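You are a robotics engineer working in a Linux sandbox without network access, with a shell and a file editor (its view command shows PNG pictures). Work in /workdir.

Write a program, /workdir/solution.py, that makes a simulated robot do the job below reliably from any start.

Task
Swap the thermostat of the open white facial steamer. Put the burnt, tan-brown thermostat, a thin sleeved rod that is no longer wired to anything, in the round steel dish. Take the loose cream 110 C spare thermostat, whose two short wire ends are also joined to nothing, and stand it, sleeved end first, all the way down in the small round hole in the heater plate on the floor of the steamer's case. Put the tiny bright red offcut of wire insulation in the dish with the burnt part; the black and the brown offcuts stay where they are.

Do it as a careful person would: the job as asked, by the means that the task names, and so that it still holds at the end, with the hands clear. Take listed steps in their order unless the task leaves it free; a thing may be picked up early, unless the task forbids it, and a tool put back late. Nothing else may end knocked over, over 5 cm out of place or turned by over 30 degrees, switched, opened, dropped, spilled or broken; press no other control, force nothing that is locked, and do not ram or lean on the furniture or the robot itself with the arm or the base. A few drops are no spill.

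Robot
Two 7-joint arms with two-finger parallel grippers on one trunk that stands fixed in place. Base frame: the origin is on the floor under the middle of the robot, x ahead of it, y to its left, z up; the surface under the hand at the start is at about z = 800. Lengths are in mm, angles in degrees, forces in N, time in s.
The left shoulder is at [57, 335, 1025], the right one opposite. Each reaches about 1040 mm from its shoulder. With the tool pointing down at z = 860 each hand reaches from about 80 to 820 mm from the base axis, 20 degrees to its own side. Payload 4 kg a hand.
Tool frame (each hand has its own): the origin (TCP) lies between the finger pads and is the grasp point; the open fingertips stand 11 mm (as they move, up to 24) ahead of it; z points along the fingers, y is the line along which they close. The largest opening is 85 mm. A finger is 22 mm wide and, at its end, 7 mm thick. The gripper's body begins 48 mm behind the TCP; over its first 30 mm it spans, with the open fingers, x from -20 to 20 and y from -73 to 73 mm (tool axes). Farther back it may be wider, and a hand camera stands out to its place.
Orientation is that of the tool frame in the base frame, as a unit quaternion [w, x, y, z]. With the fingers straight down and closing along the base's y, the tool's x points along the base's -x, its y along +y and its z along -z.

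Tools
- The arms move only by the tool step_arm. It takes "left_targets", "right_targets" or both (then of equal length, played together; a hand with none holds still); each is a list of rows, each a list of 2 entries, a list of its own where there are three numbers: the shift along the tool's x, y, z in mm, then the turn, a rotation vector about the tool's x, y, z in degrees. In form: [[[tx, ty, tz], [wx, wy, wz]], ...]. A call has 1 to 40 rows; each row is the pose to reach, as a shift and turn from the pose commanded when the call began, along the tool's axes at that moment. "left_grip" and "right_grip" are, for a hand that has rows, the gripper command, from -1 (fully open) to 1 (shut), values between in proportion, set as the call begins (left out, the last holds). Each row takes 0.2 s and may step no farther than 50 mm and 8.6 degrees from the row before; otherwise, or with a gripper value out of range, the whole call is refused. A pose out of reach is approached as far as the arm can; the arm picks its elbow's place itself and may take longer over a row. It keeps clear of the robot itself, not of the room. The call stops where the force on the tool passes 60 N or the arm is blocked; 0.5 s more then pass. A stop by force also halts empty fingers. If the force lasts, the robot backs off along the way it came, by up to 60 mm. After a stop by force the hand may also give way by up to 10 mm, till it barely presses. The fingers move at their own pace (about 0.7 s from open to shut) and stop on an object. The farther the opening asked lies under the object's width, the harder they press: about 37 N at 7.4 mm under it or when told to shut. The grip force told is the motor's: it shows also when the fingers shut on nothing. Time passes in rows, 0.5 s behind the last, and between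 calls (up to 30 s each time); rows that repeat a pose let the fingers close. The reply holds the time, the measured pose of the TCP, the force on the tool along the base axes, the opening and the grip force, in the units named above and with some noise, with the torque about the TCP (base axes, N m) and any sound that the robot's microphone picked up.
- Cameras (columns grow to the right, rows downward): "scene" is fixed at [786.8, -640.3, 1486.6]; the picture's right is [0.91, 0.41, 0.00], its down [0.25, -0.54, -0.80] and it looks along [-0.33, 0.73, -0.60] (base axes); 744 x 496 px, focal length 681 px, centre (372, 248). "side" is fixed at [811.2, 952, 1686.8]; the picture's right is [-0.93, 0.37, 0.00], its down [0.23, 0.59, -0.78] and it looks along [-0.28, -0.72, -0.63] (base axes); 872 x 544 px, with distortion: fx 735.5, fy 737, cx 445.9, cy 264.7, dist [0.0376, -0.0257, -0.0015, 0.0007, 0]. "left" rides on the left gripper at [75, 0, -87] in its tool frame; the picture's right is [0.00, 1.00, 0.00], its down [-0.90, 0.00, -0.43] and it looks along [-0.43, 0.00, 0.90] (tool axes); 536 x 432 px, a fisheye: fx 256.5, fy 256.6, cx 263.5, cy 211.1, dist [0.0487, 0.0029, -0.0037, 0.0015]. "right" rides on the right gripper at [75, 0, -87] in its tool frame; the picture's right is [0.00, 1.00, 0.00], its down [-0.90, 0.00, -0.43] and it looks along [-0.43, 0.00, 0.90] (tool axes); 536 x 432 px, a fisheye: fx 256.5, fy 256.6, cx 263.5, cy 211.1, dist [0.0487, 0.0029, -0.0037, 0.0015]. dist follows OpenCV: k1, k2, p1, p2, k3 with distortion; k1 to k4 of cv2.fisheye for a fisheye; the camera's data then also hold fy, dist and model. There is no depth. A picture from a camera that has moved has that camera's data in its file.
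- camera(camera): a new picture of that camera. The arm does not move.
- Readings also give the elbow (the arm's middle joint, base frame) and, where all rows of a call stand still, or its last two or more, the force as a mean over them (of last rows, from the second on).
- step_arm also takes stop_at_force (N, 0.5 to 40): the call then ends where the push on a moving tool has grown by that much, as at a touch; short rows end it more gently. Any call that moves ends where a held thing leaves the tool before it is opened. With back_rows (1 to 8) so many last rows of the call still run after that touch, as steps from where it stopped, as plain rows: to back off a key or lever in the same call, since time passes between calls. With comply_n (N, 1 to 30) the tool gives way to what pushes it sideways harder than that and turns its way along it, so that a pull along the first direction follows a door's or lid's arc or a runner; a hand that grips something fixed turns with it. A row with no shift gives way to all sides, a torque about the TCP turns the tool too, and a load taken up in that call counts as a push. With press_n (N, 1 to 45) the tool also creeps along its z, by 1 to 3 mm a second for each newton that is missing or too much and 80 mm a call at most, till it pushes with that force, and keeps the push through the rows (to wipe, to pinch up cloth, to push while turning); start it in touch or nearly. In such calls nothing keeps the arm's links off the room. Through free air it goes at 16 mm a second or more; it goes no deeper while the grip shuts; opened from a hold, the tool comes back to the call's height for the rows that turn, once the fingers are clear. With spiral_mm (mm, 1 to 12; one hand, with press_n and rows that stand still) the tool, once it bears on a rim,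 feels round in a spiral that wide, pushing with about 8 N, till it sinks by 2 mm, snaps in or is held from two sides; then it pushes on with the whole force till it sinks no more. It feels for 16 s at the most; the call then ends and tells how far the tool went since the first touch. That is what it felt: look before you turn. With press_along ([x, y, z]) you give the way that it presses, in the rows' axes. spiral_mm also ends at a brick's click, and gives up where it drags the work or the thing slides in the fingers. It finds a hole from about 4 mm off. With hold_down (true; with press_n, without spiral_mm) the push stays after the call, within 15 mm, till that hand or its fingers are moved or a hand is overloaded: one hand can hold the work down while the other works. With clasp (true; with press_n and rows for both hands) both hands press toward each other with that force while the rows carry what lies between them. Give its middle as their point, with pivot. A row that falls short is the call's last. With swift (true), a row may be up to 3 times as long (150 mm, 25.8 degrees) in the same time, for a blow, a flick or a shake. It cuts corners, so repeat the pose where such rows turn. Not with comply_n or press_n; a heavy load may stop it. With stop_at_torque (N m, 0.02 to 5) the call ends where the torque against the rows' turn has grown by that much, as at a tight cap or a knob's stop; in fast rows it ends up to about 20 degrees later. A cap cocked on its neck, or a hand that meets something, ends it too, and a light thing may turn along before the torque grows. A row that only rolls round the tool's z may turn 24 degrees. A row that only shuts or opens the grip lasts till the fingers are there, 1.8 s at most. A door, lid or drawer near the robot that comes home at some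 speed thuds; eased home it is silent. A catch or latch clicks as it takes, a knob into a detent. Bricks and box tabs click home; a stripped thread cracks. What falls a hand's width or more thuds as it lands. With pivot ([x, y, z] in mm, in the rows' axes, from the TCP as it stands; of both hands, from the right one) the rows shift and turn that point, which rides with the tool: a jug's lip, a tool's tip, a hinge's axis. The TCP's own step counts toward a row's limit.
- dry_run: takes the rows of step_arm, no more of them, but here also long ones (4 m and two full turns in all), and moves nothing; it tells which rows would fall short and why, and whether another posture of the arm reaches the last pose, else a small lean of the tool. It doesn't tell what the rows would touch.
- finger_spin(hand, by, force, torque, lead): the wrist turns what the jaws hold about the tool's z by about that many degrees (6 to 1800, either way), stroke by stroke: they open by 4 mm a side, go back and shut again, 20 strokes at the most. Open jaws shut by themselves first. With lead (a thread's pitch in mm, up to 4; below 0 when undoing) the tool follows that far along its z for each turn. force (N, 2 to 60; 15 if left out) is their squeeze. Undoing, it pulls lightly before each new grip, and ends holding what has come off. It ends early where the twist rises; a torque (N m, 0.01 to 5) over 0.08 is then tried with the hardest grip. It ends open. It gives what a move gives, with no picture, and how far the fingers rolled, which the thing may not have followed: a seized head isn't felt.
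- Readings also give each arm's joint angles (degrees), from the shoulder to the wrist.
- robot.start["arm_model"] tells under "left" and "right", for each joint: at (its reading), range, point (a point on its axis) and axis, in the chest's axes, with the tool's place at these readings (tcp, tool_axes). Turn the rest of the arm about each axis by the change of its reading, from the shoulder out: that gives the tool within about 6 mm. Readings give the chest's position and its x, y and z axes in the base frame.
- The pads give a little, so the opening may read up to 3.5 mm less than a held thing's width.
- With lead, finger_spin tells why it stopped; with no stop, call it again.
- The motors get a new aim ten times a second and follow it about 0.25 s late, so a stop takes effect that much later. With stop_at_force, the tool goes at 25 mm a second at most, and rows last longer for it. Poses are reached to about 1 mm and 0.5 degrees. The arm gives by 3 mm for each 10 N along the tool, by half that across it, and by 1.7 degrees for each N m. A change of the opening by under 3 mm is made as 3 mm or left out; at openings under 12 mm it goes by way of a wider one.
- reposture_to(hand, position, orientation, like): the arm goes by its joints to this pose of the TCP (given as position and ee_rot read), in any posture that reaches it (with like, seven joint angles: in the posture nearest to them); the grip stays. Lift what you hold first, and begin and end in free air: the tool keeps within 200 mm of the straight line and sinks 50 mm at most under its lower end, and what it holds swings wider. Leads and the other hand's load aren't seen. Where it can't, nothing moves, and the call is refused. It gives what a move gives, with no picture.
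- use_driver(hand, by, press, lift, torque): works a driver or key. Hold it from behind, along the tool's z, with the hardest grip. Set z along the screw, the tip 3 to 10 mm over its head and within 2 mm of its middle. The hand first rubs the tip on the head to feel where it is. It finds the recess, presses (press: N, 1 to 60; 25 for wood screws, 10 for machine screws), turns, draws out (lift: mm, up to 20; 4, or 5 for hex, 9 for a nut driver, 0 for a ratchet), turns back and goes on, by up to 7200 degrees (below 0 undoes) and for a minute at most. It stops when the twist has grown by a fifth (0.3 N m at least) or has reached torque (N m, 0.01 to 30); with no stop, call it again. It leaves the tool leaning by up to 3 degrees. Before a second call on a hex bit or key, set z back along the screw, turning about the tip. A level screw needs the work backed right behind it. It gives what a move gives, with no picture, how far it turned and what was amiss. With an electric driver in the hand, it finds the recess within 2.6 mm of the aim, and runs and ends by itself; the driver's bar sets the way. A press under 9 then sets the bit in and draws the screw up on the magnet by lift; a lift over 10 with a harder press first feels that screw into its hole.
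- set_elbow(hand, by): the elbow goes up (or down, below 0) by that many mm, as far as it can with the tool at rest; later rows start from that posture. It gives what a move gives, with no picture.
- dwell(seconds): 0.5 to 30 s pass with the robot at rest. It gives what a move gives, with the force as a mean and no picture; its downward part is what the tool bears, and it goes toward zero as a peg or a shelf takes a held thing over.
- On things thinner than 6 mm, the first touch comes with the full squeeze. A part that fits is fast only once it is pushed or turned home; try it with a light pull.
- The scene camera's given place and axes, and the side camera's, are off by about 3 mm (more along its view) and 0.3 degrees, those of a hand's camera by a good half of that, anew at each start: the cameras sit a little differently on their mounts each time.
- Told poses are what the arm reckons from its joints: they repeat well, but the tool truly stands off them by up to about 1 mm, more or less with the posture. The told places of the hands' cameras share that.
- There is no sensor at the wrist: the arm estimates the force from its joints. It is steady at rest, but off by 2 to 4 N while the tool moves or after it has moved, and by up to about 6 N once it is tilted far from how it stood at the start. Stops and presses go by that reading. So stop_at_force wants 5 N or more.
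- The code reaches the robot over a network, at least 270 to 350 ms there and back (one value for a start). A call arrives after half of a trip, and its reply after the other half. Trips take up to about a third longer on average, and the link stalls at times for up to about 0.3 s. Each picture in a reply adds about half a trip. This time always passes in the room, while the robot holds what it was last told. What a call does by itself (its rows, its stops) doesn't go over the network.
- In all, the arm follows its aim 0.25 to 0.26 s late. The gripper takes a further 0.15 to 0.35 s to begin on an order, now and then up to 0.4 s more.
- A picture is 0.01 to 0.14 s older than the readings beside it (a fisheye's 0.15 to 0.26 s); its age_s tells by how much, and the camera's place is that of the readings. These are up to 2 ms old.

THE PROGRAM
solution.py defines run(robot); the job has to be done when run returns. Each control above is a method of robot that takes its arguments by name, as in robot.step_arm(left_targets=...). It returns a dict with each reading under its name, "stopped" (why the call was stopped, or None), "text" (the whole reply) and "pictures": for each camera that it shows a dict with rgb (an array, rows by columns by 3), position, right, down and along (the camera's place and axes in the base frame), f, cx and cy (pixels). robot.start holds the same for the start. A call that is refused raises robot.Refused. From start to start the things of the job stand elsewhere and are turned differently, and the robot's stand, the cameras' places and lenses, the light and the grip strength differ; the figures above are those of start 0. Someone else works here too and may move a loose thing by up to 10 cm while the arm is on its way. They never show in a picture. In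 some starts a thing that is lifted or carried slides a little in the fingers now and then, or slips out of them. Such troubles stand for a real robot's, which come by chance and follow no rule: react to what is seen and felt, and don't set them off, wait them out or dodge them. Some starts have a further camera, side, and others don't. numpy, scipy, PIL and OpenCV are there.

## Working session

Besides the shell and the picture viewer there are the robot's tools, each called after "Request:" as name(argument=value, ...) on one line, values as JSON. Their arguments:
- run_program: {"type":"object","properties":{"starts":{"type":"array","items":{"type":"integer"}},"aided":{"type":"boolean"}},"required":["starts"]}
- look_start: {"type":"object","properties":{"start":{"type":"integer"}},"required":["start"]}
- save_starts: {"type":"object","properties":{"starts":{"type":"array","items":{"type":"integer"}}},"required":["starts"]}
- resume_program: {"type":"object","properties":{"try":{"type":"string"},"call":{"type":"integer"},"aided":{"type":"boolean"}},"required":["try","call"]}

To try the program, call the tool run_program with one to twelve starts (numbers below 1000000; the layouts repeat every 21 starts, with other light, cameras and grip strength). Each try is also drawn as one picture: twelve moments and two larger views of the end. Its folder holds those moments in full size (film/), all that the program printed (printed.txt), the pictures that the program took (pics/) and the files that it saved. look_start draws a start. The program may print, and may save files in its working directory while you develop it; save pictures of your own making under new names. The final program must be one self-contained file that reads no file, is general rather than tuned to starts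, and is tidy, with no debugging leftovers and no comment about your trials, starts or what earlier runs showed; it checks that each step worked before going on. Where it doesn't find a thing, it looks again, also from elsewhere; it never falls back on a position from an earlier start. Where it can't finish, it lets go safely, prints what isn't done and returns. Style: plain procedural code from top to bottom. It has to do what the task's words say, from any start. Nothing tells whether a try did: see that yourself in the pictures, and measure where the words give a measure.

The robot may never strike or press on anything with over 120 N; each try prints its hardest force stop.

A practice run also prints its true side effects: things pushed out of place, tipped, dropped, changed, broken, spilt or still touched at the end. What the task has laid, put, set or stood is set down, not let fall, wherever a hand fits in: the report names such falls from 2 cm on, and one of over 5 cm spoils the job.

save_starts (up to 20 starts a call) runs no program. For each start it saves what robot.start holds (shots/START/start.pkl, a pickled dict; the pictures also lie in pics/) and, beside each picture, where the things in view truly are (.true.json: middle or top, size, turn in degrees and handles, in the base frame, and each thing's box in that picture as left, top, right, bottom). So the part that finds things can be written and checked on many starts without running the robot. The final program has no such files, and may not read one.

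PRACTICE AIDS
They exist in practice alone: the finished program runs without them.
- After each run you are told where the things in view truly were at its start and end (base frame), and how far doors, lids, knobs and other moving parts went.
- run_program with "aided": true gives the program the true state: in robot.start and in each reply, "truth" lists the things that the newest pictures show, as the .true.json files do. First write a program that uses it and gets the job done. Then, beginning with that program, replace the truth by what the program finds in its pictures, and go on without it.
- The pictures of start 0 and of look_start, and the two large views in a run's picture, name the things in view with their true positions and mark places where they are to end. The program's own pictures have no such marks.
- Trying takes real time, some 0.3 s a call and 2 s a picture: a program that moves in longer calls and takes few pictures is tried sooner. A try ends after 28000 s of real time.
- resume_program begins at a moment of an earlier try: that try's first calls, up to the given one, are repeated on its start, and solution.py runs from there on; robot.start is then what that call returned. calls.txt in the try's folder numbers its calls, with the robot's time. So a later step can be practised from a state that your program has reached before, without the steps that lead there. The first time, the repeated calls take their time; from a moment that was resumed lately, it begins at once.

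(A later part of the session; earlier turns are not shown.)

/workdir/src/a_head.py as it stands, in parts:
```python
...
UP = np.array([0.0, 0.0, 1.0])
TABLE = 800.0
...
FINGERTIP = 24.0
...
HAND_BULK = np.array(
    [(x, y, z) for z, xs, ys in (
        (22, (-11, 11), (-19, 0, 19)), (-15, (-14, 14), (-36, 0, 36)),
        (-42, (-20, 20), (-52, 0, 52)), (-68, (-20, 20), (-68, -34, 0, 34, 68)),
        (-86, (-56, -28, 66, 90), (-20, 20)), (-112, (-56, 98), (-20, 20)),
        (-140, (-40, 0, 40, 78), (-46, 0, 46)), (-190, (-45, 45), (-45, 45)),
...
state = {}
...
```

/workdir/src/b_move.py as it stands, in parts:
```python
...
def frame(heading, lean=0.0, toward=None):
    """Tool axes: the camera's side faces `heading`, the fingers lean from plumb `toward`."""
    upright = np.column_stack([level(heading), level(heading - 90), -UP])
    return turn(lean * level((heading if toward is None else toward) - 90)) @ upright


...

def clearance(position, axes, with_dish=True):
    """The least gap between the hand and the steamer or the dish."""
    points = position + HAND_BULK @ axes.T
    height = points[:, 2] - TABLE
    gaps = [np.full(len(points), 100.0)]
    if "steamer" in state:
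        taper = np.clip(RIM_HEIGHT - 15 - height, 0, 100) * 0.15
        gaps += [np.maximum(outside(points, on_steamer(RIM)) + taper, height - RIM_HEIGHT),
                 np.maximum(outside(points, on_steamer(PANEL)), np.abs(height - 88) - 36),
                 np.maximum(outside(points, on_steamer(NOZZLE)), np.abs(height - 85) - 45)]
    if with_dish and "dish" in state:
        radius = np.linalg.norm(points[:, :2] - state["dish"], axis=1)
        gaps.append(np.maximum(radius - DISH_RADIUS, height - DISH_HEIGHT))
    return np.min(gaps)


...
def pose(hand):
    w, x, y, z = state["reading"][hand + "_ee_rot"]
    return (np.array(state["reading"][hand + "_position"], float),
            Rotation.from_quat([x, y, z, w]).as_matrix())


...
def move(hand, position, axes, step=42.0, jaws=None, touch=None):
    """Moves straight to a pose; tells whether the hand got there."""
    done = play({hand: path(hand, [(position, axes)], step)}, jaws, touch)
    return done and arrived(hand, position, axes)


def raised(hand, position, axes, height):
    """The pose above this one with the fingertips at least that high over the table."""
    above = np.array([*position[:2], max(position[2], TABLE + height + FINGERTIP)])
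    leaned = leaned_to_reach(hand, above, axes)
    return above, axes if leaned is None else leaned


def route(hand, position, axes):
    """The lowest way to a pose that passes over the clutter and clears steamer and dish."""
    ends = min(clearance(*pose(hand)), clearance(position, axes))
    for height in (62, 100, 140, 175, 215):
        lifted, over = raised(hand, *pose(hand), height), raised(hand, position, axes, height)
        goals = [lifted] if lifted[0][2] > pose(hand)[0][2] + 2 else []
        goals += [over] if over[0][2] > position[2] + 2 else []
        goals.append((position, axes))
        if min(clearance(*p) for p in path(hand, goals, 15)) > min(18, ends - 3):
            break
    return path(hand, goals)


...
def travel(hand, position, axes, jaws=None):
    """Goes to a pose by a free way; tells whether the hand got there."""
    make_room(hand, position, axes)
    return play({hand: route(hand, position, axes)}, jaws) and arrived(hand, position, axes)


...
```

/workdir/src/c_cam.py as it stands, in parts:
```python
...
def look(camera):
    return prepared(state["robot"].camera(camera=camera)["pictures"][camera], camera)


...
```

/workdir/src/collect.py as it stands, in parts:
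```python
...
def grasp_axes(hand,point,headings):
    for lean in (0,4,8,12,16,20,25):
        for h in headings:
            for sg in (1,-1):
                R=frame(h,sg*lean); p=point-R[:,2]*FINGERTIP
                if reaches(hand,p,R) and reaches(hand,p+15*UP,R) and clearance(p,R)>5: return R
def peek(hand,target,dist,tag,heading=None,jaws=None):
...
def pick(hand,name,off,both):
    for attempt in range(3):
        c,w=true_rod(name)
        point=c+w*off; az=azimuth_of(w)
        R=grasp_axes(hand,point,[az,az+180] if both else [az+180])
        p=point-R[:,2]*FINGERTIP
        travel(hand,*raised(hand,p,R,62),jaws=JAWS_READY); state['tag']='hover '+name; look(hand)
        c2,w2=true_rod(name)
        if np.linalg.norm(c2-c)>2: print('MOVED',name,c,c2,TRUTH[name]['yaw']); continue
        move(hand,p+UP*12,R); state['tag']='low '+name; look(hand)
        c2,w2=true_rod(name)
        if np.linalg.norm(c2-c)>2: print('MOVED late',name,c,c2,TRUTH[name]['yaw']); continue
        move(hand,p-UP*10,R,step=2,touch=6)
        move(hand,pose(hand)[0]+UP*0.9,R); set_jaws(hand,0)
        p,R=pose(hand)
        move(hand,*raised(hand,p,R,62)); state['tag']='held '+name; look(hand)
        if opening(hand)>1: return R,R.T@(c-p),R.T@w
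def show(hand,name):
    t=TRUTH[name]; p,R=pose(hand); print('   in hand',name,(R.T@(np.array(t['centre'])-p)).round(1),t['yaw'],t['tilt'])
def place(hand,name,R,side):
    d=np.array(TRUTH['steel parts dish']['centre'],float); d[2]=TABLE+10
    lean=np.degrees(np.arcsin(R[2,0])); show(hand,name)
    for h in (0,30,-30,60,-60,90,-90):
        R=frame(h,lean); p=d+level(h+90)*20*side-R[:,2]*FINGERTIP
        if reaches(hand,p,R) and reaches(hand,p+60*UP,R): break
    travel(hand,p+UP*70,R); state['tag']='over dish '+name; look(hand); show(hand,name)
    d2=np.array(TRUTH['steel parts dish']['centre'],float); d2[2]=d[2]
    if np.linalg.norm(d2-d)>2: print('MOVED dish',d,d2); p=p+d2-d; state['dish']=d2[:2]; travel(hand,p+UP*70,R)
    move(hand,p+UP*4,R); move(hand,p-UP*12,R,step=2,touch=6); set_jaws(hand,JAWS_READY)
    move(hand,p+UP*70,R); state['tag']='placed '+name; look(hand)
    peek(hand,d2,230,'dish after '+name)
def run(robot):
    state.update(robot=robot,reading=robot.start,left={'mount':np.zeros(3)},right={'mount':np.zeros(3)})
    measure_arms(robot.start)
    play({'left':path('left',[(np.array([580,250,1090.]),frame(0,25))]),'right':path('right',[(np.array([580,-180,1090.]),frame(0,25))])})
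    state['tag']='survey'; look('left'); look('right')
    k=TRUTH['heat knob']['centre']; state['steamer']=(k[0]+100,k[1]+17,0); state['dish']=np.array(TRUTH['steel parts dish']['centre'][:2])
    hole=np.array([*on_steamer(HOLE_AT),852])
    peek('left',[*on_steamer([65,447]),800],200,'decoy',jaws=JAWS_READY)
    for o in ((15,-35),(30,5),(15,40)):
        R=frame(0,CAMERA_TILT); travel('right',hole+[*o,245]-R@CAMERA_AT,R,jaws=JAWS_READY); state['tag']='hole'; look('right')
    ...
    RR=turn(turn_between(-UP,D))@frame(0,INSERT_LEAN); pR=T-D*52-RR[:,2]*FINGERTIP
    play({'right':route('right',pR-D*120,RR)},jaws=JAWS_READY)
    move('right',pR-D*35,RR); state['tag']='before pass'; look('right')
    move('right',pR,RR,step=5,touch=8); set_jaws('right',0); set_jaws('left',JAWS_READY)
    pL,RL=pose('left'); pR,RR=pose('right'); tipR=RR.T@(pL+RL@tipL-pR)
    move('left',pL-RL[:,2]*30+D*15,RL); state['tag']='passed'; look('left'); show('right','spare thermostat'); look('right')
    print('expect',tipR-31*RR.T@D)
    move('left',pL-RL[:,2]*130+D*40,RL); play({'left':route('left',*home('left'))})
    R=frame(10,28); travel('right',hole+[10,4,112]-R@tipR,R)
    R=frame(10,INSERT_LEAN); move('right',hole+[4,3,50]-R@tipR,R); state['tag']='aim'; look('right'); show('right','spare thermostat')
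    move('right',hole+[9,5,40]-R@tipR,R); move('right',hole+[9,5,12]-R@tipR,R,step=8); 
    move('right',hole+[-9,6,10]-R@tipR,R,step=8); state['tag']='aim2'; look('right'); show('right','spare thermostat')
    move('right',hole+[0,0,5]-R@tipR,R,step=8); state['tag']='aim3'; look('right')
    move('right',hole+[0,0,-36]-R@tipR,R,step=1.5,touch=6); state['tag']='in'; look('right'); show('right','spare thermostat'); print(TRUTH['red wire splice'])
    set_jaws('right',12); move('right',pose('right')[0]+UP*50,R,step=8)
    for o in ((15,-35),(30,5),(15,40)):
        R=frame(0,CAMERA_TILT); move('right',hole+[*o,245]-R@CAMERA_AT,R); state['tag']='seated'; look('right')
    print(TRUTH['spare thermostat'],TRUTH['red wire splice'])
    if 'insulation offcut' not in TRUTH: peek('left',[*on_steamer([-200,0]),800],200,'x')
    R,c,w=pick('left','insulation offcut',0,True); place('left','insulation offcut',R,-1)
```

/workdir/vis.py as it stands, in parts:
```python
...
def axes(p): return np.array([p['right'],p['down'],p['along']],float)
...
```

Request:
resume_program(try="007_start1", call=79, aided=true)

```text
start 1: the program ran to its end; ended at 210 s after 58 calls; force stops 0; side effects: none; picture: runs/009_start1/film.png
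truly, at the start (base frame, mm): burnt thermostat middle [769.0, 220.0, 809.0], turned -90.0 degrees; steel parts dish middle [356.0, 29.0, 821.0], turned 142.0 degrees; spare thermostat middle [480.0, -181.0, 804.0], turned 0.0 degrees; heater hole top [723.0, -40.0, 819.0], turned -90.0 degrees; heat knob middle [595.0, -74.0, 889.0], turned to 35.0 degrees (shut -35.0, open 35.0); white switch lead middle [655.0, 13.0, 900.0]; steamer power switch middle [592.0, -19.0, 884.0], turned to -25.0 degrees (shut -25.0, open 25.0); white lamp lead middle [669.0, 26.0, 881.0]; insulating tape middle [700.0, 285.0, 814.0], turned 50.0 degrees; steamer cord middle [593.0, 441.0, 807.0]; brown wire middle [669.0, 5.0, 851.0]; blue wire middle [711.0, 14.0, 871.0]; red wire middle [696.0, -10.0, 884.0]; blackened fuse middle [670.0, 420.0, 803.0], turned -11.0 degrees; insulating tape middle [755.0, 145.0, 814.0], turned -70.0 degrees; wired thermostat middle [646.0, -82.0, 844.0], turned 177.0 degrees
truly, at the end (base frame, mm): burnt thermostat middle [346.0, 49.0, 818.0], turned -90.0 degrees; steel parts dish middle [356.0, 29.0, 821.0], turned 142.0 degrees; spare thermostat middle [731.0, -33.0, 861.0], turned -90.0 degrees; heater hole top [722.0, -40.0, 819.0], turned -90.0 degrees; insulation offcut middle [497.0, -59.0, 802.0], turned 90.0 degrees; heat knob middle [594.0, -74.0, 889.0], turned to 35.0 degrees (shut -35.0, open 35.0); steamer power switch middle [590.0, -19.0, 884.0], turned to -25.0 degrees (shut -25.0, open 25.0); white switch lead middle [653.0, 12.0, 900.0]; wired thermostat middle [644.0, -82.0, 844.0], turned 177.0 degrees; thermostat lead middle [647.0, -30.0, 842.0]; thermostat lead middle [662.0, -55.0, 861.0]; white lamp lead middle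 [667.0, 26.0, 881.0]; brown wire splice middle [667.0, -35.0, 842.0], turned 16.0 degrees; brown wire middle [667.0, 4.0, 851.0]; red wire middle [695.0, -10.0, 884.0]; facial steamer middle [693.0, -58.0, 875.0], turned -90.0 degrees
truly, parts that move: heat knob turns from -35 (shut) to 35 (open) degrees: 35 at the start, 35 to 35 on the way, 35 at the end; steamer power switch turns from -25 (shut) to 25 (open) degrees: -25 at the start, -25 to -25 on the way, -25 at the end
eft [500. -53. 860.] err [0.5 0.1 0.3] 0.36 
   T [499.0, -53.0, 802.0] 82.0 90 [800.0, 803.0]
== press3
left [499. -53. 836.] err [ 0.2 -0.2 -0.1] 0.41 
left [499. -53. 815.] err [0.1 0.4 9. ] 0.36 stopped in row 9 (left hand): the force on the tool changed by as much as was asked; the commanded pose now lies on the row's line, as far along as the tool got
left [499. -53. 821.] err [-0.1 -0.5  2.9] 0.36 
[499.0, -53.1, 823.9] [0.2, 0.8, 5.2]
left grip 3.1 16.3  [0.2, 3.0, 5.8]
[499.8, -52.6, 824.1]
left [499. -53. 860.] err [-1.2 -0.6 -2.7] 0.26 
open 3.1
   T [497.0, -54.0, 835.0] 98.0 90 [833.0, 836.0]
left [499. -53. 824.] err [-0.4  0.4 -0.7] 0.26 
left grip 19.9 0.1  [0.5, 0.6, 0.2]
left [499. -53. 860.] err [0.6 0.4 0.6] 0.62 
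   T [498.0, -58.0, 802.0] 91.0 90 [799.0, 804.0]
== pn6
left [498. -58. 836.] err [-0.4  0.2 -0.2] 0.36 
left [498. -58. 815.] err [-0.7 -1.   9. ] 0.16 stopped in row 9 (left hand): the force on the tool changed by as much as was asked; the commanded pose now lies on the row's line, as far along as the tool got
[497.3, -59.0, 824.0] [1.0, 0.2, 1.3]
[497.8, -58.9, 824.0] [-0.2, 1.1, 5.7]
left grip 3.1 16.8  [1.1, 1.0, 5.7]
[498.3, -58.0, 824.0]
left [498. -58. 860.] err [-0.9  0.1 -3. ] 0.43 
open 3.1
   T [497.0, -58.0, 834.0] 91.0 90 [832.0, 837.0]
left [498. -58. 824.] err [ 0.7  0.5 -0.6] 0.16 
left grip 19.9 0.0  [1.4, -0.5, 0.6]
left [498. -58. 860.] err [-0.6 -0.4  0.5] 0.26 
   T [498.0, -58.0, 802.0] 90.0 90 [799.0, 804.0]
== touch gentle
left [498. -58. 836.] err [ 0.6 -0.6 -0.2] 0.73 
left [498. -58. 815.] err [ 0.5 -0.2  8.9] 0.28 stopped in row 9 (left hand): the force on the tool changed by as much as was asked; the commanded pose now lies on the row's line, as far along as the tool got
left [498. -58. 822.] err [ 0.1 -0.2  1.5] 0.26 
[498.6, -58.4, 823.9] [0.9, 0.8, 3.7]
left grip 3.6 0.8  [0.1, 2.2, 5.7]
[498.9, -58.4, 823.9]
left [498. -58. 860.] err [-0.3  0.9 -0.9] 0.50 
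open 3.1
   T [497.0, -58.0, 837.0] 90.0 90 [834.0, 839.0]
left [498. -58. 824.] err [-0.2 -0.3 -0.4] 0.28 
left grip 19.9 0.1  [1.7, 0.6, 0.3]
left [498. -58. 860.] err [-0.1 -0.7  0.5] 0.43 
   T [497.0, -59.0, 802.0] 90.0 90 [799.0, 804.0]
== resync
left [480 -50 950] err [ 0.6  0.9 -0.5] 0.43 
left [480 -50 950] err [ 0.2 -0.1 -0.5] 0.16 
   | ["left joints allow a turn about the tool's z of: [0.0, -360.0]"]
   | []
1.0
left [480 -50 980] err [-0.2 -0.1 -0.2] 0.30 
   | ["left joints allow a turn about the tool's z of: [90.0, -280.0]"]
```

```bash
cd /workdir; head -18 runs/009_start1/printed.txt | cut -c1-100
python3 - <<'E'
s=open('src/b_move.py').read()
s=s.replace('''def clearance(position, axes, with_dish=True):
    """The least gap between the hand and the steamer or the dish."""
    points = position + HAND_BULK @ axes.T
''','''def clearance(hand, position, axes, with_dish=True):
    """The least gap between the hand, with what it holds, and the steamer or the dish."""
    points = position + np.vstack([HAND_BULK, *state[hand]["load"]]) @ axes.T
''')
s=s.replace("min(clearance(*pose(hand)), clearance(position, axes))","min(clearance(hand, *pose(hand)), clearance(hand, position, axes))").replace("clearance(*p) for","clearance(hand, *p) for")
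s=s.replace('''    """The pose above this one with the fingertips at least that high over the table."""
    above = np.array([*position[:2], max(position[2], TABLE + height + FINGERTIP)])
''','''    """The pose above this one with fingertips and load at least that high over the table."""
    hang = max([FINGERTIP] + [-(axes @ point)[2] for point in state[hand]["load"]])
    above = np.array([*position[:2], max(position[2], TABLE + height + hang)])
''')
open('src/b_move.py','w').write(s)
s=open('src/c_cam.py').read().replace("clearance(position","clearance(hand, position"); open('src/c_cam.py','w').write(s)
s=open('src/collect.py').read()
s=s.replace("clearance(p,R)","clearance(hand,p,R)").replace("{'mount':np.zeros(3)}","{'mount':np.zeros(3),'load':[]}")
s=s.replace("move(hand,pose(hand)[0]+UP*0.9,R)","move(hand,pose(hand)[0]+UP*(-2 if 'offcut' in name else 0.3),R)")
s=s.replace("d[2]=TABLE+10","d[2]=TABLE+18").replace("move(hand,p+UP*4,R)","move(hand,p+UP*8,R)")
s=s.replace("    R=frame(10,28); travel('right',hole+[10,4,112]-R@tipR,R)","    state['right']['load']=[tipR]; R=frame(10,30); travel('right',hole+[10,4,115]-R@tipR,R); state['tag']='above'; look('right'); show('right','spare thermostat'); state['right']['load']=[]")
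s=s.replace("step=1.5,touch=6); state","step=1.5,touch=6) if 0 else move('right',hole+[0,0,-29]-R@tipR,R,step=1.5,touch=6); state")
s=s.replace("    move('right',hole+[-9,6,10]-R@tipR,R,step=8); state['tag']='aim2'; look('right'); show('right','spare thermostat')\n","")
s=s.replace("hole+[4,3,50]","hole+[6,3,45]")
open('src/collect.py','w').write(s)
E
cat src/a_head.py src/b_move.py src/c_cam.py src/collect.py src/dev.py > solution.py; python3 -c "import solution"
```

```text
== touch
left [500. -50. 836.] err [-0.2  0.3  0.2] 0.34 
left [500. -50. 815.] err [ 0.4 -0.2  9. ] 0.23 stopped in row 9 (left hand): the force on the tool 
[500.4, -50.2, 824.0] [0.9, 0.2, 0.6]
left grip 0.0 16.6  [1.3, -0.2, 4.4]
[500.9, -50.9, 826.6]
left [500. -50. 860.] err [-0.6  0.6 -3. ] 0.26 
open 0.0
   T [500.0, -50.0, 802.0] 89.0 90 [800.0, 803.0]
left [500. -50. 824.] err [-0.5 -0.3  2.2] 0.20 
left grip 19.9 0.0  [1.5, 0.1, 0.4]
left [500. -50. 860.] err [ 0.6  0.3 -1.6] 0.47 
   T [500.0, -53.0, 802.0] 89.0 90 [800.0, 803.0]
== press1.5
left [500. -53. 836.] err [-0.4  0.1 -0.1] 0.28 
left [500. -53. 815.] err [-0.5  0.3  9.1] 0.28 stopped in row 10 (left hand): the force on the tool
left [500. -53. 823.] err [ 0.8 -0.3  1.4] 0.41 
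[500.3, -53.0, 824.0] [-0.7, 1.3, 4.3]
```

Request:
run_program(starts=[1,3,5], aided=true)

```text
start 1: the program ran to its end; ended at 151 s after 94 calls; force stops 0; side effects: none; picture: runs/010_start1/film.png
truly, at the start (base frame, mm): burnt thermostat middle [769.0, 220.0, 809.0], turned -90.0 degrees; steel parts dish middle [356.0, 29.0, 821.0], turned 142.0 degrees; spare thermostat middle [480.0, -181.0, 804.0], turned 0.0 degrees; heater hole top [723.0, -40.0, 819.0], turned -90.0 degrees; heat knob middle [595.0, -74.0, 889.0], turned to 35.0 degrees (shut -35.0, open 35.0); white switch lead middle [655.0, 13.0, 900.0]; steamer power switch middle [592.0, -19.0, 884.0], turned to -25.0 degrees (shut -25.0, open 25.0); white lamp lead middle [669.0, 26.0, 881.0]; insulating tape middle [700.0, 285.0, 814.0], turned 50.0 degrees; steamer cord middle [593.0, 441.0, 807.0]; brown wire middle [669.0, 5.0, 851.0]; blue wire middle [711.0, 14.0, 871.0]; red wire middle [696.0, -10.0, 884.0]; blackened fuse middle [670.0, 420.0, 803.0], turned -11.0 degrees; insulating tape middle [755.0, 145.0, 814.0], turned -70.0 degrees; wired thermostat middle [646.0, -82.0, 844.0], turned 177.0 degrees
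truly, at the end (base frame, mm): burnt thermostat middle [347.0, 49.0, 818.0], turned -90.0 degrees; steel parts dish middle [356.0, 29.0, 821.0], turned 142.0 degrees; spare thermostat middle [752.0, -18.0, 847.0], turned 29.0 degrees; heater hole top [723.0, -40.0, 819.0], turned -90.0 degrees; insulation offcut middle [357.0, 8.0, 816.0], turned 90.0 degrees; steamer power switch middle [592.0, -19.0, 884.0], turned to -25.0 degrees (shut -25.0, open 25.0); pliers middle [609.0, -568.0, 808.0], turned -15.0 degrees; heat knob middle [596.0, -74.0, 889.0], turned to 35.0 degrees (shut -35.0, open 35.0); insulation offcut middle [645.0, -445.0, 802.0], turned 110.0 degrees; white switch lead middle [655.0, 13.0, 900.0]; thermostat lead middle [649.0, -30.0, 842.0]; white lamp lead middle [669.0, 26.0, 881.0]; brown wire middle [669.0, 5.0, 851.0]; wired thermostat middle [646.0, -82.0, 844.0], turned 177.0 degrees; thermostat lead middle [664.0, -54.0, 861.0]; steam nozzle middle [695.0, -300.0, 870.0], turned to 0.0 degrees (shut 0.0, open 90.0)
truly, parts that move: heat knob turns from -35 (shut) to 35 (open) degrees: 35 at the start, 35 to 35 on the way, 35 at the end; steamer power switch turns from -25 (shut) to 25 (open) degrees: -25 at the start, -25 to -25 on the way, -25 at the end; steam nozzle turns from 0 (shut) to 90 (open) degrees: -0 at the start, -0 to -0 on the way, 0 at the end; breaker test button slides from 0 (shut) to 2 (open) mm: -0 at the start, -0 to -0 on the way, -0 at the end; outlet breaker turns from -25 (shut) to 25 (open) degrees: 25 at the start, 25 to 25 on the way, 25 at the end; arm set screw turns from 0 (shut) to 540 (open) degrees: 0 at the start, 0 to 0 on the way, 0 at the end; rear strap screw turns from 0 (shut) to 540 (open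) degrees: 0 at the start, 0 to 0 on the way, 0 at the end; nose plate screw turns from 0 (shut) to 540 (open) degrees: 0 at the start, 0 to 0 on the way, 0 at the end
wire splice', 'centre': [705.0, -49.0, 882.0], 'size': [7.0, 4.0, 30.0], 'yaw': 105.0, 'tilt': 90, 'foot_top_z': [880.0, 885.0]}
[66] t=103.2 set_jaws R[718.1, -41.9, 926.5] o=12.0 F=[-0.3, 1.0, 2.6] 
[67] t=105.6 move R[717.5, -42.5, 976.8] o=12.0 F=[0.8, 1.1, 1.8] 
[68] t=107.2 move R[707.6, -75.1, 986.3] o=12.0 F=[1.7, 2.4, 2.9] 
[69] cam right look
[70] t=109.1 move R[723.3, -34.9, 984.8] o=12.0 F=[1.4, -0.5, 2.8] 
[71] cam right look
[72] t=111.0 move R[707.5, 0.7, 987.3] o=12.0 F=[0.3, -0.6, 2.0] 
[73] cam right look
{'name': 'spare thermostat', 'centre': [752.0, -18.0, 847.0], 'size': [7.0, 7.0, 62.0], 'yaw': 29.0, 'tilt': 98, 'foot_top_z': [838.0, 856.0]} {'name': 'red wire splice', 'centre': [705.0, -49.0, 882.0], 'size': [7.0, 4.0, 30.0], 'yaw': 105.0, 'tilt': 90, 'foot_top_z': [880.0, 884.0]}
[74] t=115.4 make_room<travel<pick R[468.8, -500.5, 1059.9] o=12.0 F=[0.8, 0.6, 2.4] 
[75] t=118.9 travel<pick L[485.6, 202.0, 964.6] o=23.9 F=[1.0, 1.1, 1.2] 
[76] t=122.1 travel<pick L[500.0, -50.0, 886.6] o=23.9 F=[0.1, 0.7, 0.0] 
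[77] cam left look<pick
[78] t=124.0 move<pick L[500.5, -49.6, 838.2] o=23.9 F=[-1.0, 0.5, 0.8] 
[79] cam left look<pick
[80] t=127.6 move<pick L[500.0, -50.1, 823.6] o=23.9 F=[0.1, 0.4, 1.4] ["stopped in row 12 (left hand): the force on the tool changed by as much as was asked; the commanded pose now lies on the row's line, as far along as t"]
[81] t=128.9 move<pick L[500.1, -50.1, 823.6] o=24.4 F=[-0.2, 0.8, 4.1] 
[82] t=130.5 set_jaws<pick L[500.5, -50.4, 823.7] o=3.1 F=[0.0, 0.9, 4.9] 
[83] t=131.9 move<pick L[499.6, -49.8, 884.1] o=3.1 F=[-0.6, 0.5, 0.8] 
[84] cam left look<pick
   in hand insulation offcut [ 0.6 -0.2 22.1] -90.0 90
[85] t=135.8 travel<place L[422.7, -18.7, 899.5] o=3.1 F=[1.3, 0.7, 0.0] 
[86] t=139.1 travel<place L[356.0, 9.4, 911.9] o=3.1 F=[1.8, -0.2, 0.0] 
[87] cam left look<place
   in hand insulation offcut [289.9 453.4 111.7] 110.0 90
[88] t=141.0 move<place L[355.1, 8.5, 850.1] o=3.1 F=[0.6, 0.1, 0.8] 
[89] t=143.8 move<place L[356.9, 8.8, 838.0] o=3.1 F=[0.6, 0.1, 1.4] ["stopped in row 10 (left hand): the force on the tool changed by as much as was asked; the commanded pose now lies on the row's line, as far along as t"]
[90] t=145.4 set_jaws<place L[356.8, 8.8, 837.9] o=23.9 F=[0.2, 1.2, 1.4] 
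[91] t=146.8 move<place L[355.5, 9.6, 911.7] o=23.9 F=[0.9, 0.2, 0.2] 
[92] cam left look<place
[93] t=150.3 travel<peek<place L[334.1, 50.2, 937.2] o=23.9 F=[0.9, -0.6, 0.0] 
[94] cam left look<peek<place

start 3: the program crashed; ended at 166 s after 103 calls; force stops 0; side effects: none; picture: runs/010_start3/film.png
truly, at the start (base frame, mm): burnt thermostat middle [769.0, 170.0, 809.0], turned -90.0 degrees; steel parts dish middle [361.0, 373.0, 821.0], turned -122.0 degrees; spare thermostat middle [480.0, -231.0, 804.0], turned 0.0 degrees; heater hole top [723.0, -90.0, 819.0], turned -90.0 degrees; steamer cord middle [593.0, 391.0, 807.0]; insulating tape middle [700.0, 235.0, 814.0], turned 50.0 degrees; blackened fuse middle [670.0, 370.0, 803.0], turned -11.0 degrees; heat knob middle [595.0, -124.0, 889.0], turned to 35.0 degrees (shut -35.0, open 35.0); steamer power switch middle [592.0, -69.0, 884.0], turned to -25.0 degrees (shut -25.0, open 25.0); white switch lead middle [655.0, -37.0, 900.0]; white lamp lead middle [669.0, -24.0, 881.0]; insulating tape middle [755.0, 95.0, 814.0], turned -70.0 degrees; brown wire middle [669.0, -45.0, 851.0]; thermostat lead middle [664.0, -104.0, 861.0]; blue wire middle [711.0, -36.0, 871.0]; wired thermostat middle [646.0, -132.0, 844.0], turned 177.0 degrees
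truly, at the end (base frame, mm): burnt thermostat middle [351.0, 393.0, 818.0], turned -90.0 degrees; steel parts dish middle [361.0, 373.0, 821.0], turned -122.0 degrees; spare thermostat middle [723.0, -90.0, 850.0], turned 10.0 degrees; heater hole top [723.0, -90.0, 819.0], turned -90.0 degrees; insulation offcut middle [500.0, -101.0, 802.0], turned -89.0 degrees; steamer power switch middle [592.0, -69.0, 884.0], turned to -25.0 degrees (shut -25.0, open 25.0); heat knob middle [595.0, -124.0, 889.0], turned to 35.0 degrees (shut -35.0, open 35.0); thermostat lead middle [650.0, -82.0, 842.0]; wired thermostat middle [650.0, -135.0, 844.0], turned 179.0 degrees; thermostat lead middle [667.0, -106.0, 861.0]; white switch lead middle [655.0, -37.0, 900.0]; brown wire splice middle [671.0, -86.0, 842.0], turned 20.0 degrees; brown wire middle [669.0, -46.0, 851.0]; white lamp lead middle [668.0, -24.0, 881.0]; facial steamer middle [695.0, -108.0, 875.0], turned -90.0 degrees; earth wire middle [683.0, -46.0, 846.0]
truly, parts that move: heat knob turns from -35 (shut) to 35 (open) degrees: 35 at the start, 35 to 35 on the way, 35 at the end; steamer power switch turns from -25 (shut) to 25 (open) degrees: -25 at the start, -25 to -25 on the way, -25 at the end; arm set screw turns from 0 (shut) to 540 (open) degrees: 0 at the start, 0 to 0 on the way, 0 at the end; rear strap screw turns from 0 (shut) to 540 (open) degrees: 0 at the start, 0 to 0 on the way, 0 at the end; breaker test button slides from 0 (shut) to 2 (open) mm: -0 at the start, -0 to -0 on the way, -0 at the end; outlet breaker turns from -25 (shut) to 25 (open) degrees: 25 at the start, 25 to 25 on the way, 25 at the end; steam nozzle turns from 0 (shut) to 90 (open) degrees: -0 at the start,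 -0 to -0 on the way, 0 at the end; fuse test button slides from 0 (shut) to 2 (open) mm: -0 at the start, -0 to -0 on the way, -0 at the end
line, as far along as t"]
[82] t=137.0 move<pick L[499.9, -99.8, 824.0] o=23.6 F=[-1.6, 0.2, 1.1] 
[83] t=139.5 set_jaws<pick L[500.7, -101.1, 826.8] o=0.0 F=[-1.1, -1.3, -0.6] ['stopped in row 1 (left hand): the held thing left the tool; the commanded pose is now the measured one']
[84] t=141.1 move<pick L[500.7, -101.0, 885.8] o=0.0 F=[-0.9, 0.2, -2.1] 
[85] cam left look<pick
[86] t=143.0 travel<pick L[500.4, -100.2, 885.4] o=23.9 F=[-0.2, -0.1, -1.5] 
[87] cam left look<pick
[88] t=145.0 move<pick L[499.2, -99.6, 838.4] o=23.9 F=[-1.0, -0.7, -2.2] 
[89] cam left look<pick
[90] t=148.8 move<pick L[500.0, -100.2, 824.0] o=23.9 F=[-0.7, 0.2, -2.2] ["stopped in row 11 (left hand): the force on the tool changed by as much as was asked; the commanded pose now lies on the row's line, as far along as t"]
[91] t=150.1 move<pick L[500.1, -100.6, 824.0] o=23.6 F=[-1.0, 1.1, 0.6] 
[92] t=151.9 set_jaws<pick L[500.2, -100.5, 824.4] o=2.9 F=[-1.0, 1.8, 2.8] 
[93] t=153.2 move<pick L[500.1, -100.8, 883.7] o=0.0 F=[0.1, -0.6, -1.5] ['stopped in row 3 (left hand): the held thing left the tool; the commanded pose is now the measured one']
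[94] cam left look<pick
[95] t=155.3 travel<pick L[499.6, -99.7, 886.3] o=23.9 F=[-0.6, 0.3, -1.6] 
[96] cam left look<pick
[97] t=157.3 move<pick L[499.6, -100.3, 837.3] o=23.9 F=[-3.4, -0.5, -1.4] 
[98] cam left look<pick
[99] t=160.9 move<pick L[500.3, -100.8, 823.8] o=23.9 F=[-2.2, -1.0, 0.4] ["stopped in row 10 (left hand): the force on the tool changed by as much as was asked; the commanded pose now lies on the row's line, as far along as t"]
[100] t=162.1 move<pick L[501.0, -100.7, 824.0] o=23.9 F=[-1.6, -1.1, 3.0] 
[101] t=163.8 set_jaws<pick L[501.4, -100.4, 824.9] o=2.3 F=[-2.1, -0.2, 3.8] 
[102] t=165.0 move<pick L[499.9, -100.7, 882.4] o=0.0 F=[-2.5, -1.3, -0.9] ['stopped in row 3 (left hand): the held thing left the tool; the commanded pose is now the measured one']
[103] cam left look<pick
Traceback (most recent call last):
  File "solution.py", line 442, in run
    try: _run(_Proxy(robot))
         ~~~~^^^^^^^^^^^^^^^
  File "solution.py", line 412, in run
    R,c,w=pick('left','insulation offcut',0,True); place('left','insulation offcut',R,-1)
    ^^^^^
TypeError: cannot unpack non-iterable NoneType object

start 5: the program ran to its end; ended at 163 s after 104 calls; force stops 1, the hardest at 60 N; side effects: none; picture: runs/010_start5/film.png
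truly, at the start (base frame, mm): burnt thermostat middle [769.0, 220.0, 809.0], turned -90.0 degrees; steel parts dish middle [354.0, 267.0, 821.0], turned 85.0 degrees; spare thermostat middle [480.0, -181.0, 804.0], turned 0.0 degrees; heater hole top [723.0, -40.0, 819.0], turned -90.0 degrees; insulation offcut middle [500.0, -50.0, 802.0], turned -90.0 degrees; heat knob middle [595.0, -74.0, 889.0], turned to 35.0 degrees (shut -35.0, open 35.0); steamer power switch middle [592.0, -19.0, 884.0], turned to -25.0 degrees (shut -25.0, open 25.0); wired thermostat middle [646.0, -82.0, 844.0], turned 177.0 degrees; arm set screw middle [691.0, -92.0, 886.0], turned to 0.0 degrees (shut 0.0, open 540.0); front strap screw middle [671.0, -98.0, 860.0], turned to 0.0 degrees (shut 0.0, open 540.0); white switch lead middle [655.0, 13.0, 900.0]; thermostat lead middle [664.0, -54.0, 861.0]; thermostat lead middle [649.0, -30.0, 842.0]; red wire splice middle [705.0, -48.0, 882.0], turned 106.0 degrees; facial steamer middle [695.0, -58.0, 875.0], turned -90.0 degrees; brown wire splice middle [669.0, -35.0, 842.0], turned 16.0 degrees
truly, at the end (base frame, mm): burnt thermostat middle [345.0, 287.0, 818.0], turned -90.0 degrees; steel parts dish middle [354.0, 267.0, 821.0], turned 85.0 degrees; spare thermostat middle [724.0, -40.0, 850.0], turned 10.0 degrees; heater hole top [723.0, -40.0, 819.0], turned -90.0 degrees; insulation offcut middle [354.0, 246.0, 816.0], turned -90.0 degrees; pliers middle [609.0, -568.0, 808.0], turned -15.0 degrees; insulation offcut middle [645.0, -445.0, 802.0], turned 110.0 degrees; steamer cord middle [593.0, 441.0, 807.0]; steam nozzle middle [695.0, -300.0, 870.0], turned to 0.0 degrees (shut 0.0, open 90.0); insulating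 tape middle [700.0, 285.0, 814.0], turned 50.0 degrees; steamer power switch middle [592.0, -19.0, 884.0], turned to -25.0 degrees (shut -25.0, open 25.0); blackened fuse middle [670.0, 420.0, 803.0], turned -11.0 degrees; insulating tape middle [715.0, -660.0, 809.0], turned -20.0 degrees; white switch lead middle [655.0, 13.0, 900.0]; white lamp lead middle [668.0, 26.0, 881.0]; brown wire middle [669.0, 3.0, 851.0]
truly, parts that move: heat knob turns from -35 (shut) to 35 (open) degrees: 35 at the start, 35 to 35 on the way, 35 at the end; steamer power switch turns from -25 (shut) to 25 (open) degrees: -25 at the start, -25 to -25 on the way, -25 at the end; arm set screw turns from 0 (shut) to 540 (open) degrees: 0 at the start, 0 to 0 on the way, 0 at the end; front strap screw turns from 0 (shut) to 540 (open) degrees: 0 at the start, 0 to 0 on the way, 0 at the end; steam nozzle turns from 0 (shut) to 90 (open) degrees: -0 at the start, -0 to -0 on the way, 0 at the end; rear strap screw turns from 0 (shut) to 540 (open) degrees: 0 at the start, 0 to 0 on the way, 0 at the end; breaker test button slides from 0 (shut) to 2 (open) mm: -0 at the start, -0 to -0 on the way, -0 at the end; outlet breaker turns from -25 (shut) to 25 (open) degrees: 25 at the start, 25 to 25 on the way, 25 at the end
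3.6] o=24.1 F=[1.8, 0.0, 2.6] 
[83] t=132.1 set_jaws<pick L[500.1, -49.0, 824.0] o=0.0 F=[0.3, 0.8, -0.5] ['stops so far: 1, the hardest at 60 N', 'stopped in row 1 (left hand): the force on the tool passed its limit at 60 N (the readings are from after the stop); the commanded pose is now the mea']
[84] t=133.5 move<pick L[500.4, -48.8, 886.6] o=0.0 F=[0.8, 0.4, -0.4] ['stops so far: 1, the hardest at 60 N']
[85] cam left look<pick
[86] t=135.4 travel<pick L[497.5, -6.2, 886.2] o=24.1 F=[-0.3, 0.3, -0.7] ['stops so far: 1, the hardest at 60 N']
[87] cam left look<pick
[88] t=137.4 move<pick L[498.0, -5.6, 838.0] o=24.1 F=[0.5, 0.4, -1.0] ['stops so far: 1, the hardest at 60 N']
[89] cam left look<pick
[90] t=141.0 move<pick L[498.4, -6.1, 823.7] o=24.1 F=[0.1, 0.4, -0.2] ['stops so far: 1, the hardest at 60 N', "stopped in row 11 (left hand): the force on the tool changed by as much as was asked; the commanded pose now lies on the row's line, as far along as t"]
[91] t=142.3 move<pick L[498.2, -6.1, 823.7] o=24.1 F=[-0.2, 1.4, 3.0] ['stops so far: 1, the hardest at 60 N']
[92] t=143.9 set_jaws<pick L[498.8, -6.2, 824.0] o=3.1 F=[0.6, 1.6, 3.9] ['stops so far: 1, the hardest at 60 N']
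[93] t=145.3 move<pick L[497.8, -6.6, 883.8] o=2.8 F=[1.3, 0.3, -1.5] ['stops so far: 1, the hardest at 60 N']
[94] cam left look<pick
   in hand insulation offcut [-0.1 -0.3 22.8] 93.0 90
[95] t=149.2 travel<place L[423.5, 126.4, 900.1] o=2.8 F=[1.0, 0.0, -0.8] ['stops so far: 1, the hardest at 60 N']
[96] t=152.4 travel<place L[354.9, 247.5, 912.0] o=2.8 F=[0.1, -0.8, -1.0] ['stops so far: 1, the hardest at 60 N']
[97] cam left look<place
   in hand insulation offcut [292.1 691.9 108.3] 110.0 90
[98] t=154.3 move<place L[353.5, 246.6, 850.3] o=2.8 F=[1.4, 0.2, -0.9] ['stops so far: 1, the hardest at 60 N']
[99] t=157.0 move<place L[354.5, 247.0, 838.4] o=2.8 F=[0.1, 0.8, 1.6] ['stops so far: 1, the hardest at 60 N', "stopped in row 9 (left hand): the force on the tool changed by as much as was asked; the commanded pose now lies on the row's line, as far along as th"]
[100] t=158.5 set_jaws<place L[354.4, 247.0, 838.4] o=24.1 F=[0.6, 0.7, -1.1] ['stops so far: 1, the hardest at 60 N']
[101] t=159.9 move<place L[353.7, 246.5, 911.9] o=24.1 F=[0.0, 1.3, -1.4] ['stops so far: 1, the hardest at 60 N']
[102] cam left look<place
[103] t=162.2 travel<peek<place L[346.3, 269.0, 940.5] o=24.1 F=[1.2, -0.1, -0.1] ['stops so far: 1, the hardest at 60 N']
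[104] cam left look<peek<place
```

```bash
cd /workdir && ls -la && wc -l src/*.py
```

```text
total 92
drwxr-xr-x  8 agent agent  4096 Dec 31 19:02 .
drwxr-xr-x 22 root  root   4096 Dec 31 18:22 ..
-rw-r--r--  1 agent agent  2549 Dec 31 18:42 base.py
-rw-r--r--  1 agent agent  1493 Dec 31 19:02 body.py
-rw-r--r--  1 agent agent  1812 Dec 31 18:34 kin.py
-rw-r--r--  1 agent agent   687 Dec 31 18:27 mont.py
drwxr-xr-x  2 agent agent  4096 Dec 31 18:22 pics
drwxr-xr-x 12 agent agent  4096 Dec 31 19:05 runs
drwxr-xr-x 23 agent agent  4096 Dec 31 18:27 shots
-rw-r--r--  1 agent agent 21010 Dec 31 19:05 solution.py
drwxr-xr-x  2 agent agent  4096 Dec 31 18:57 src
drwxr-xr-x  3 agent agent  4096 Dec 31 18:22 start0
-rw-r--r--  1 agent agent   647 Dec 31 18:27 summ.py
-rw-r--r--  1 agent agent  1505 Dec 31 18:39 t1.py
-rw-r--r--  1 agent agent  1575 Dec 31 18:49 t2.py
drwxr-xr-x  2 agent agent  4096 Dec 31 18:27 v
-rw-r--r--  1 agent agent  2366 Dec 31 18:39 vis.py
   49 src/a_head.py
  235 src/b_move.py
   50 src/c_cam.py
   78 src/collect.py
   32 src/dev.py
  444 total
```

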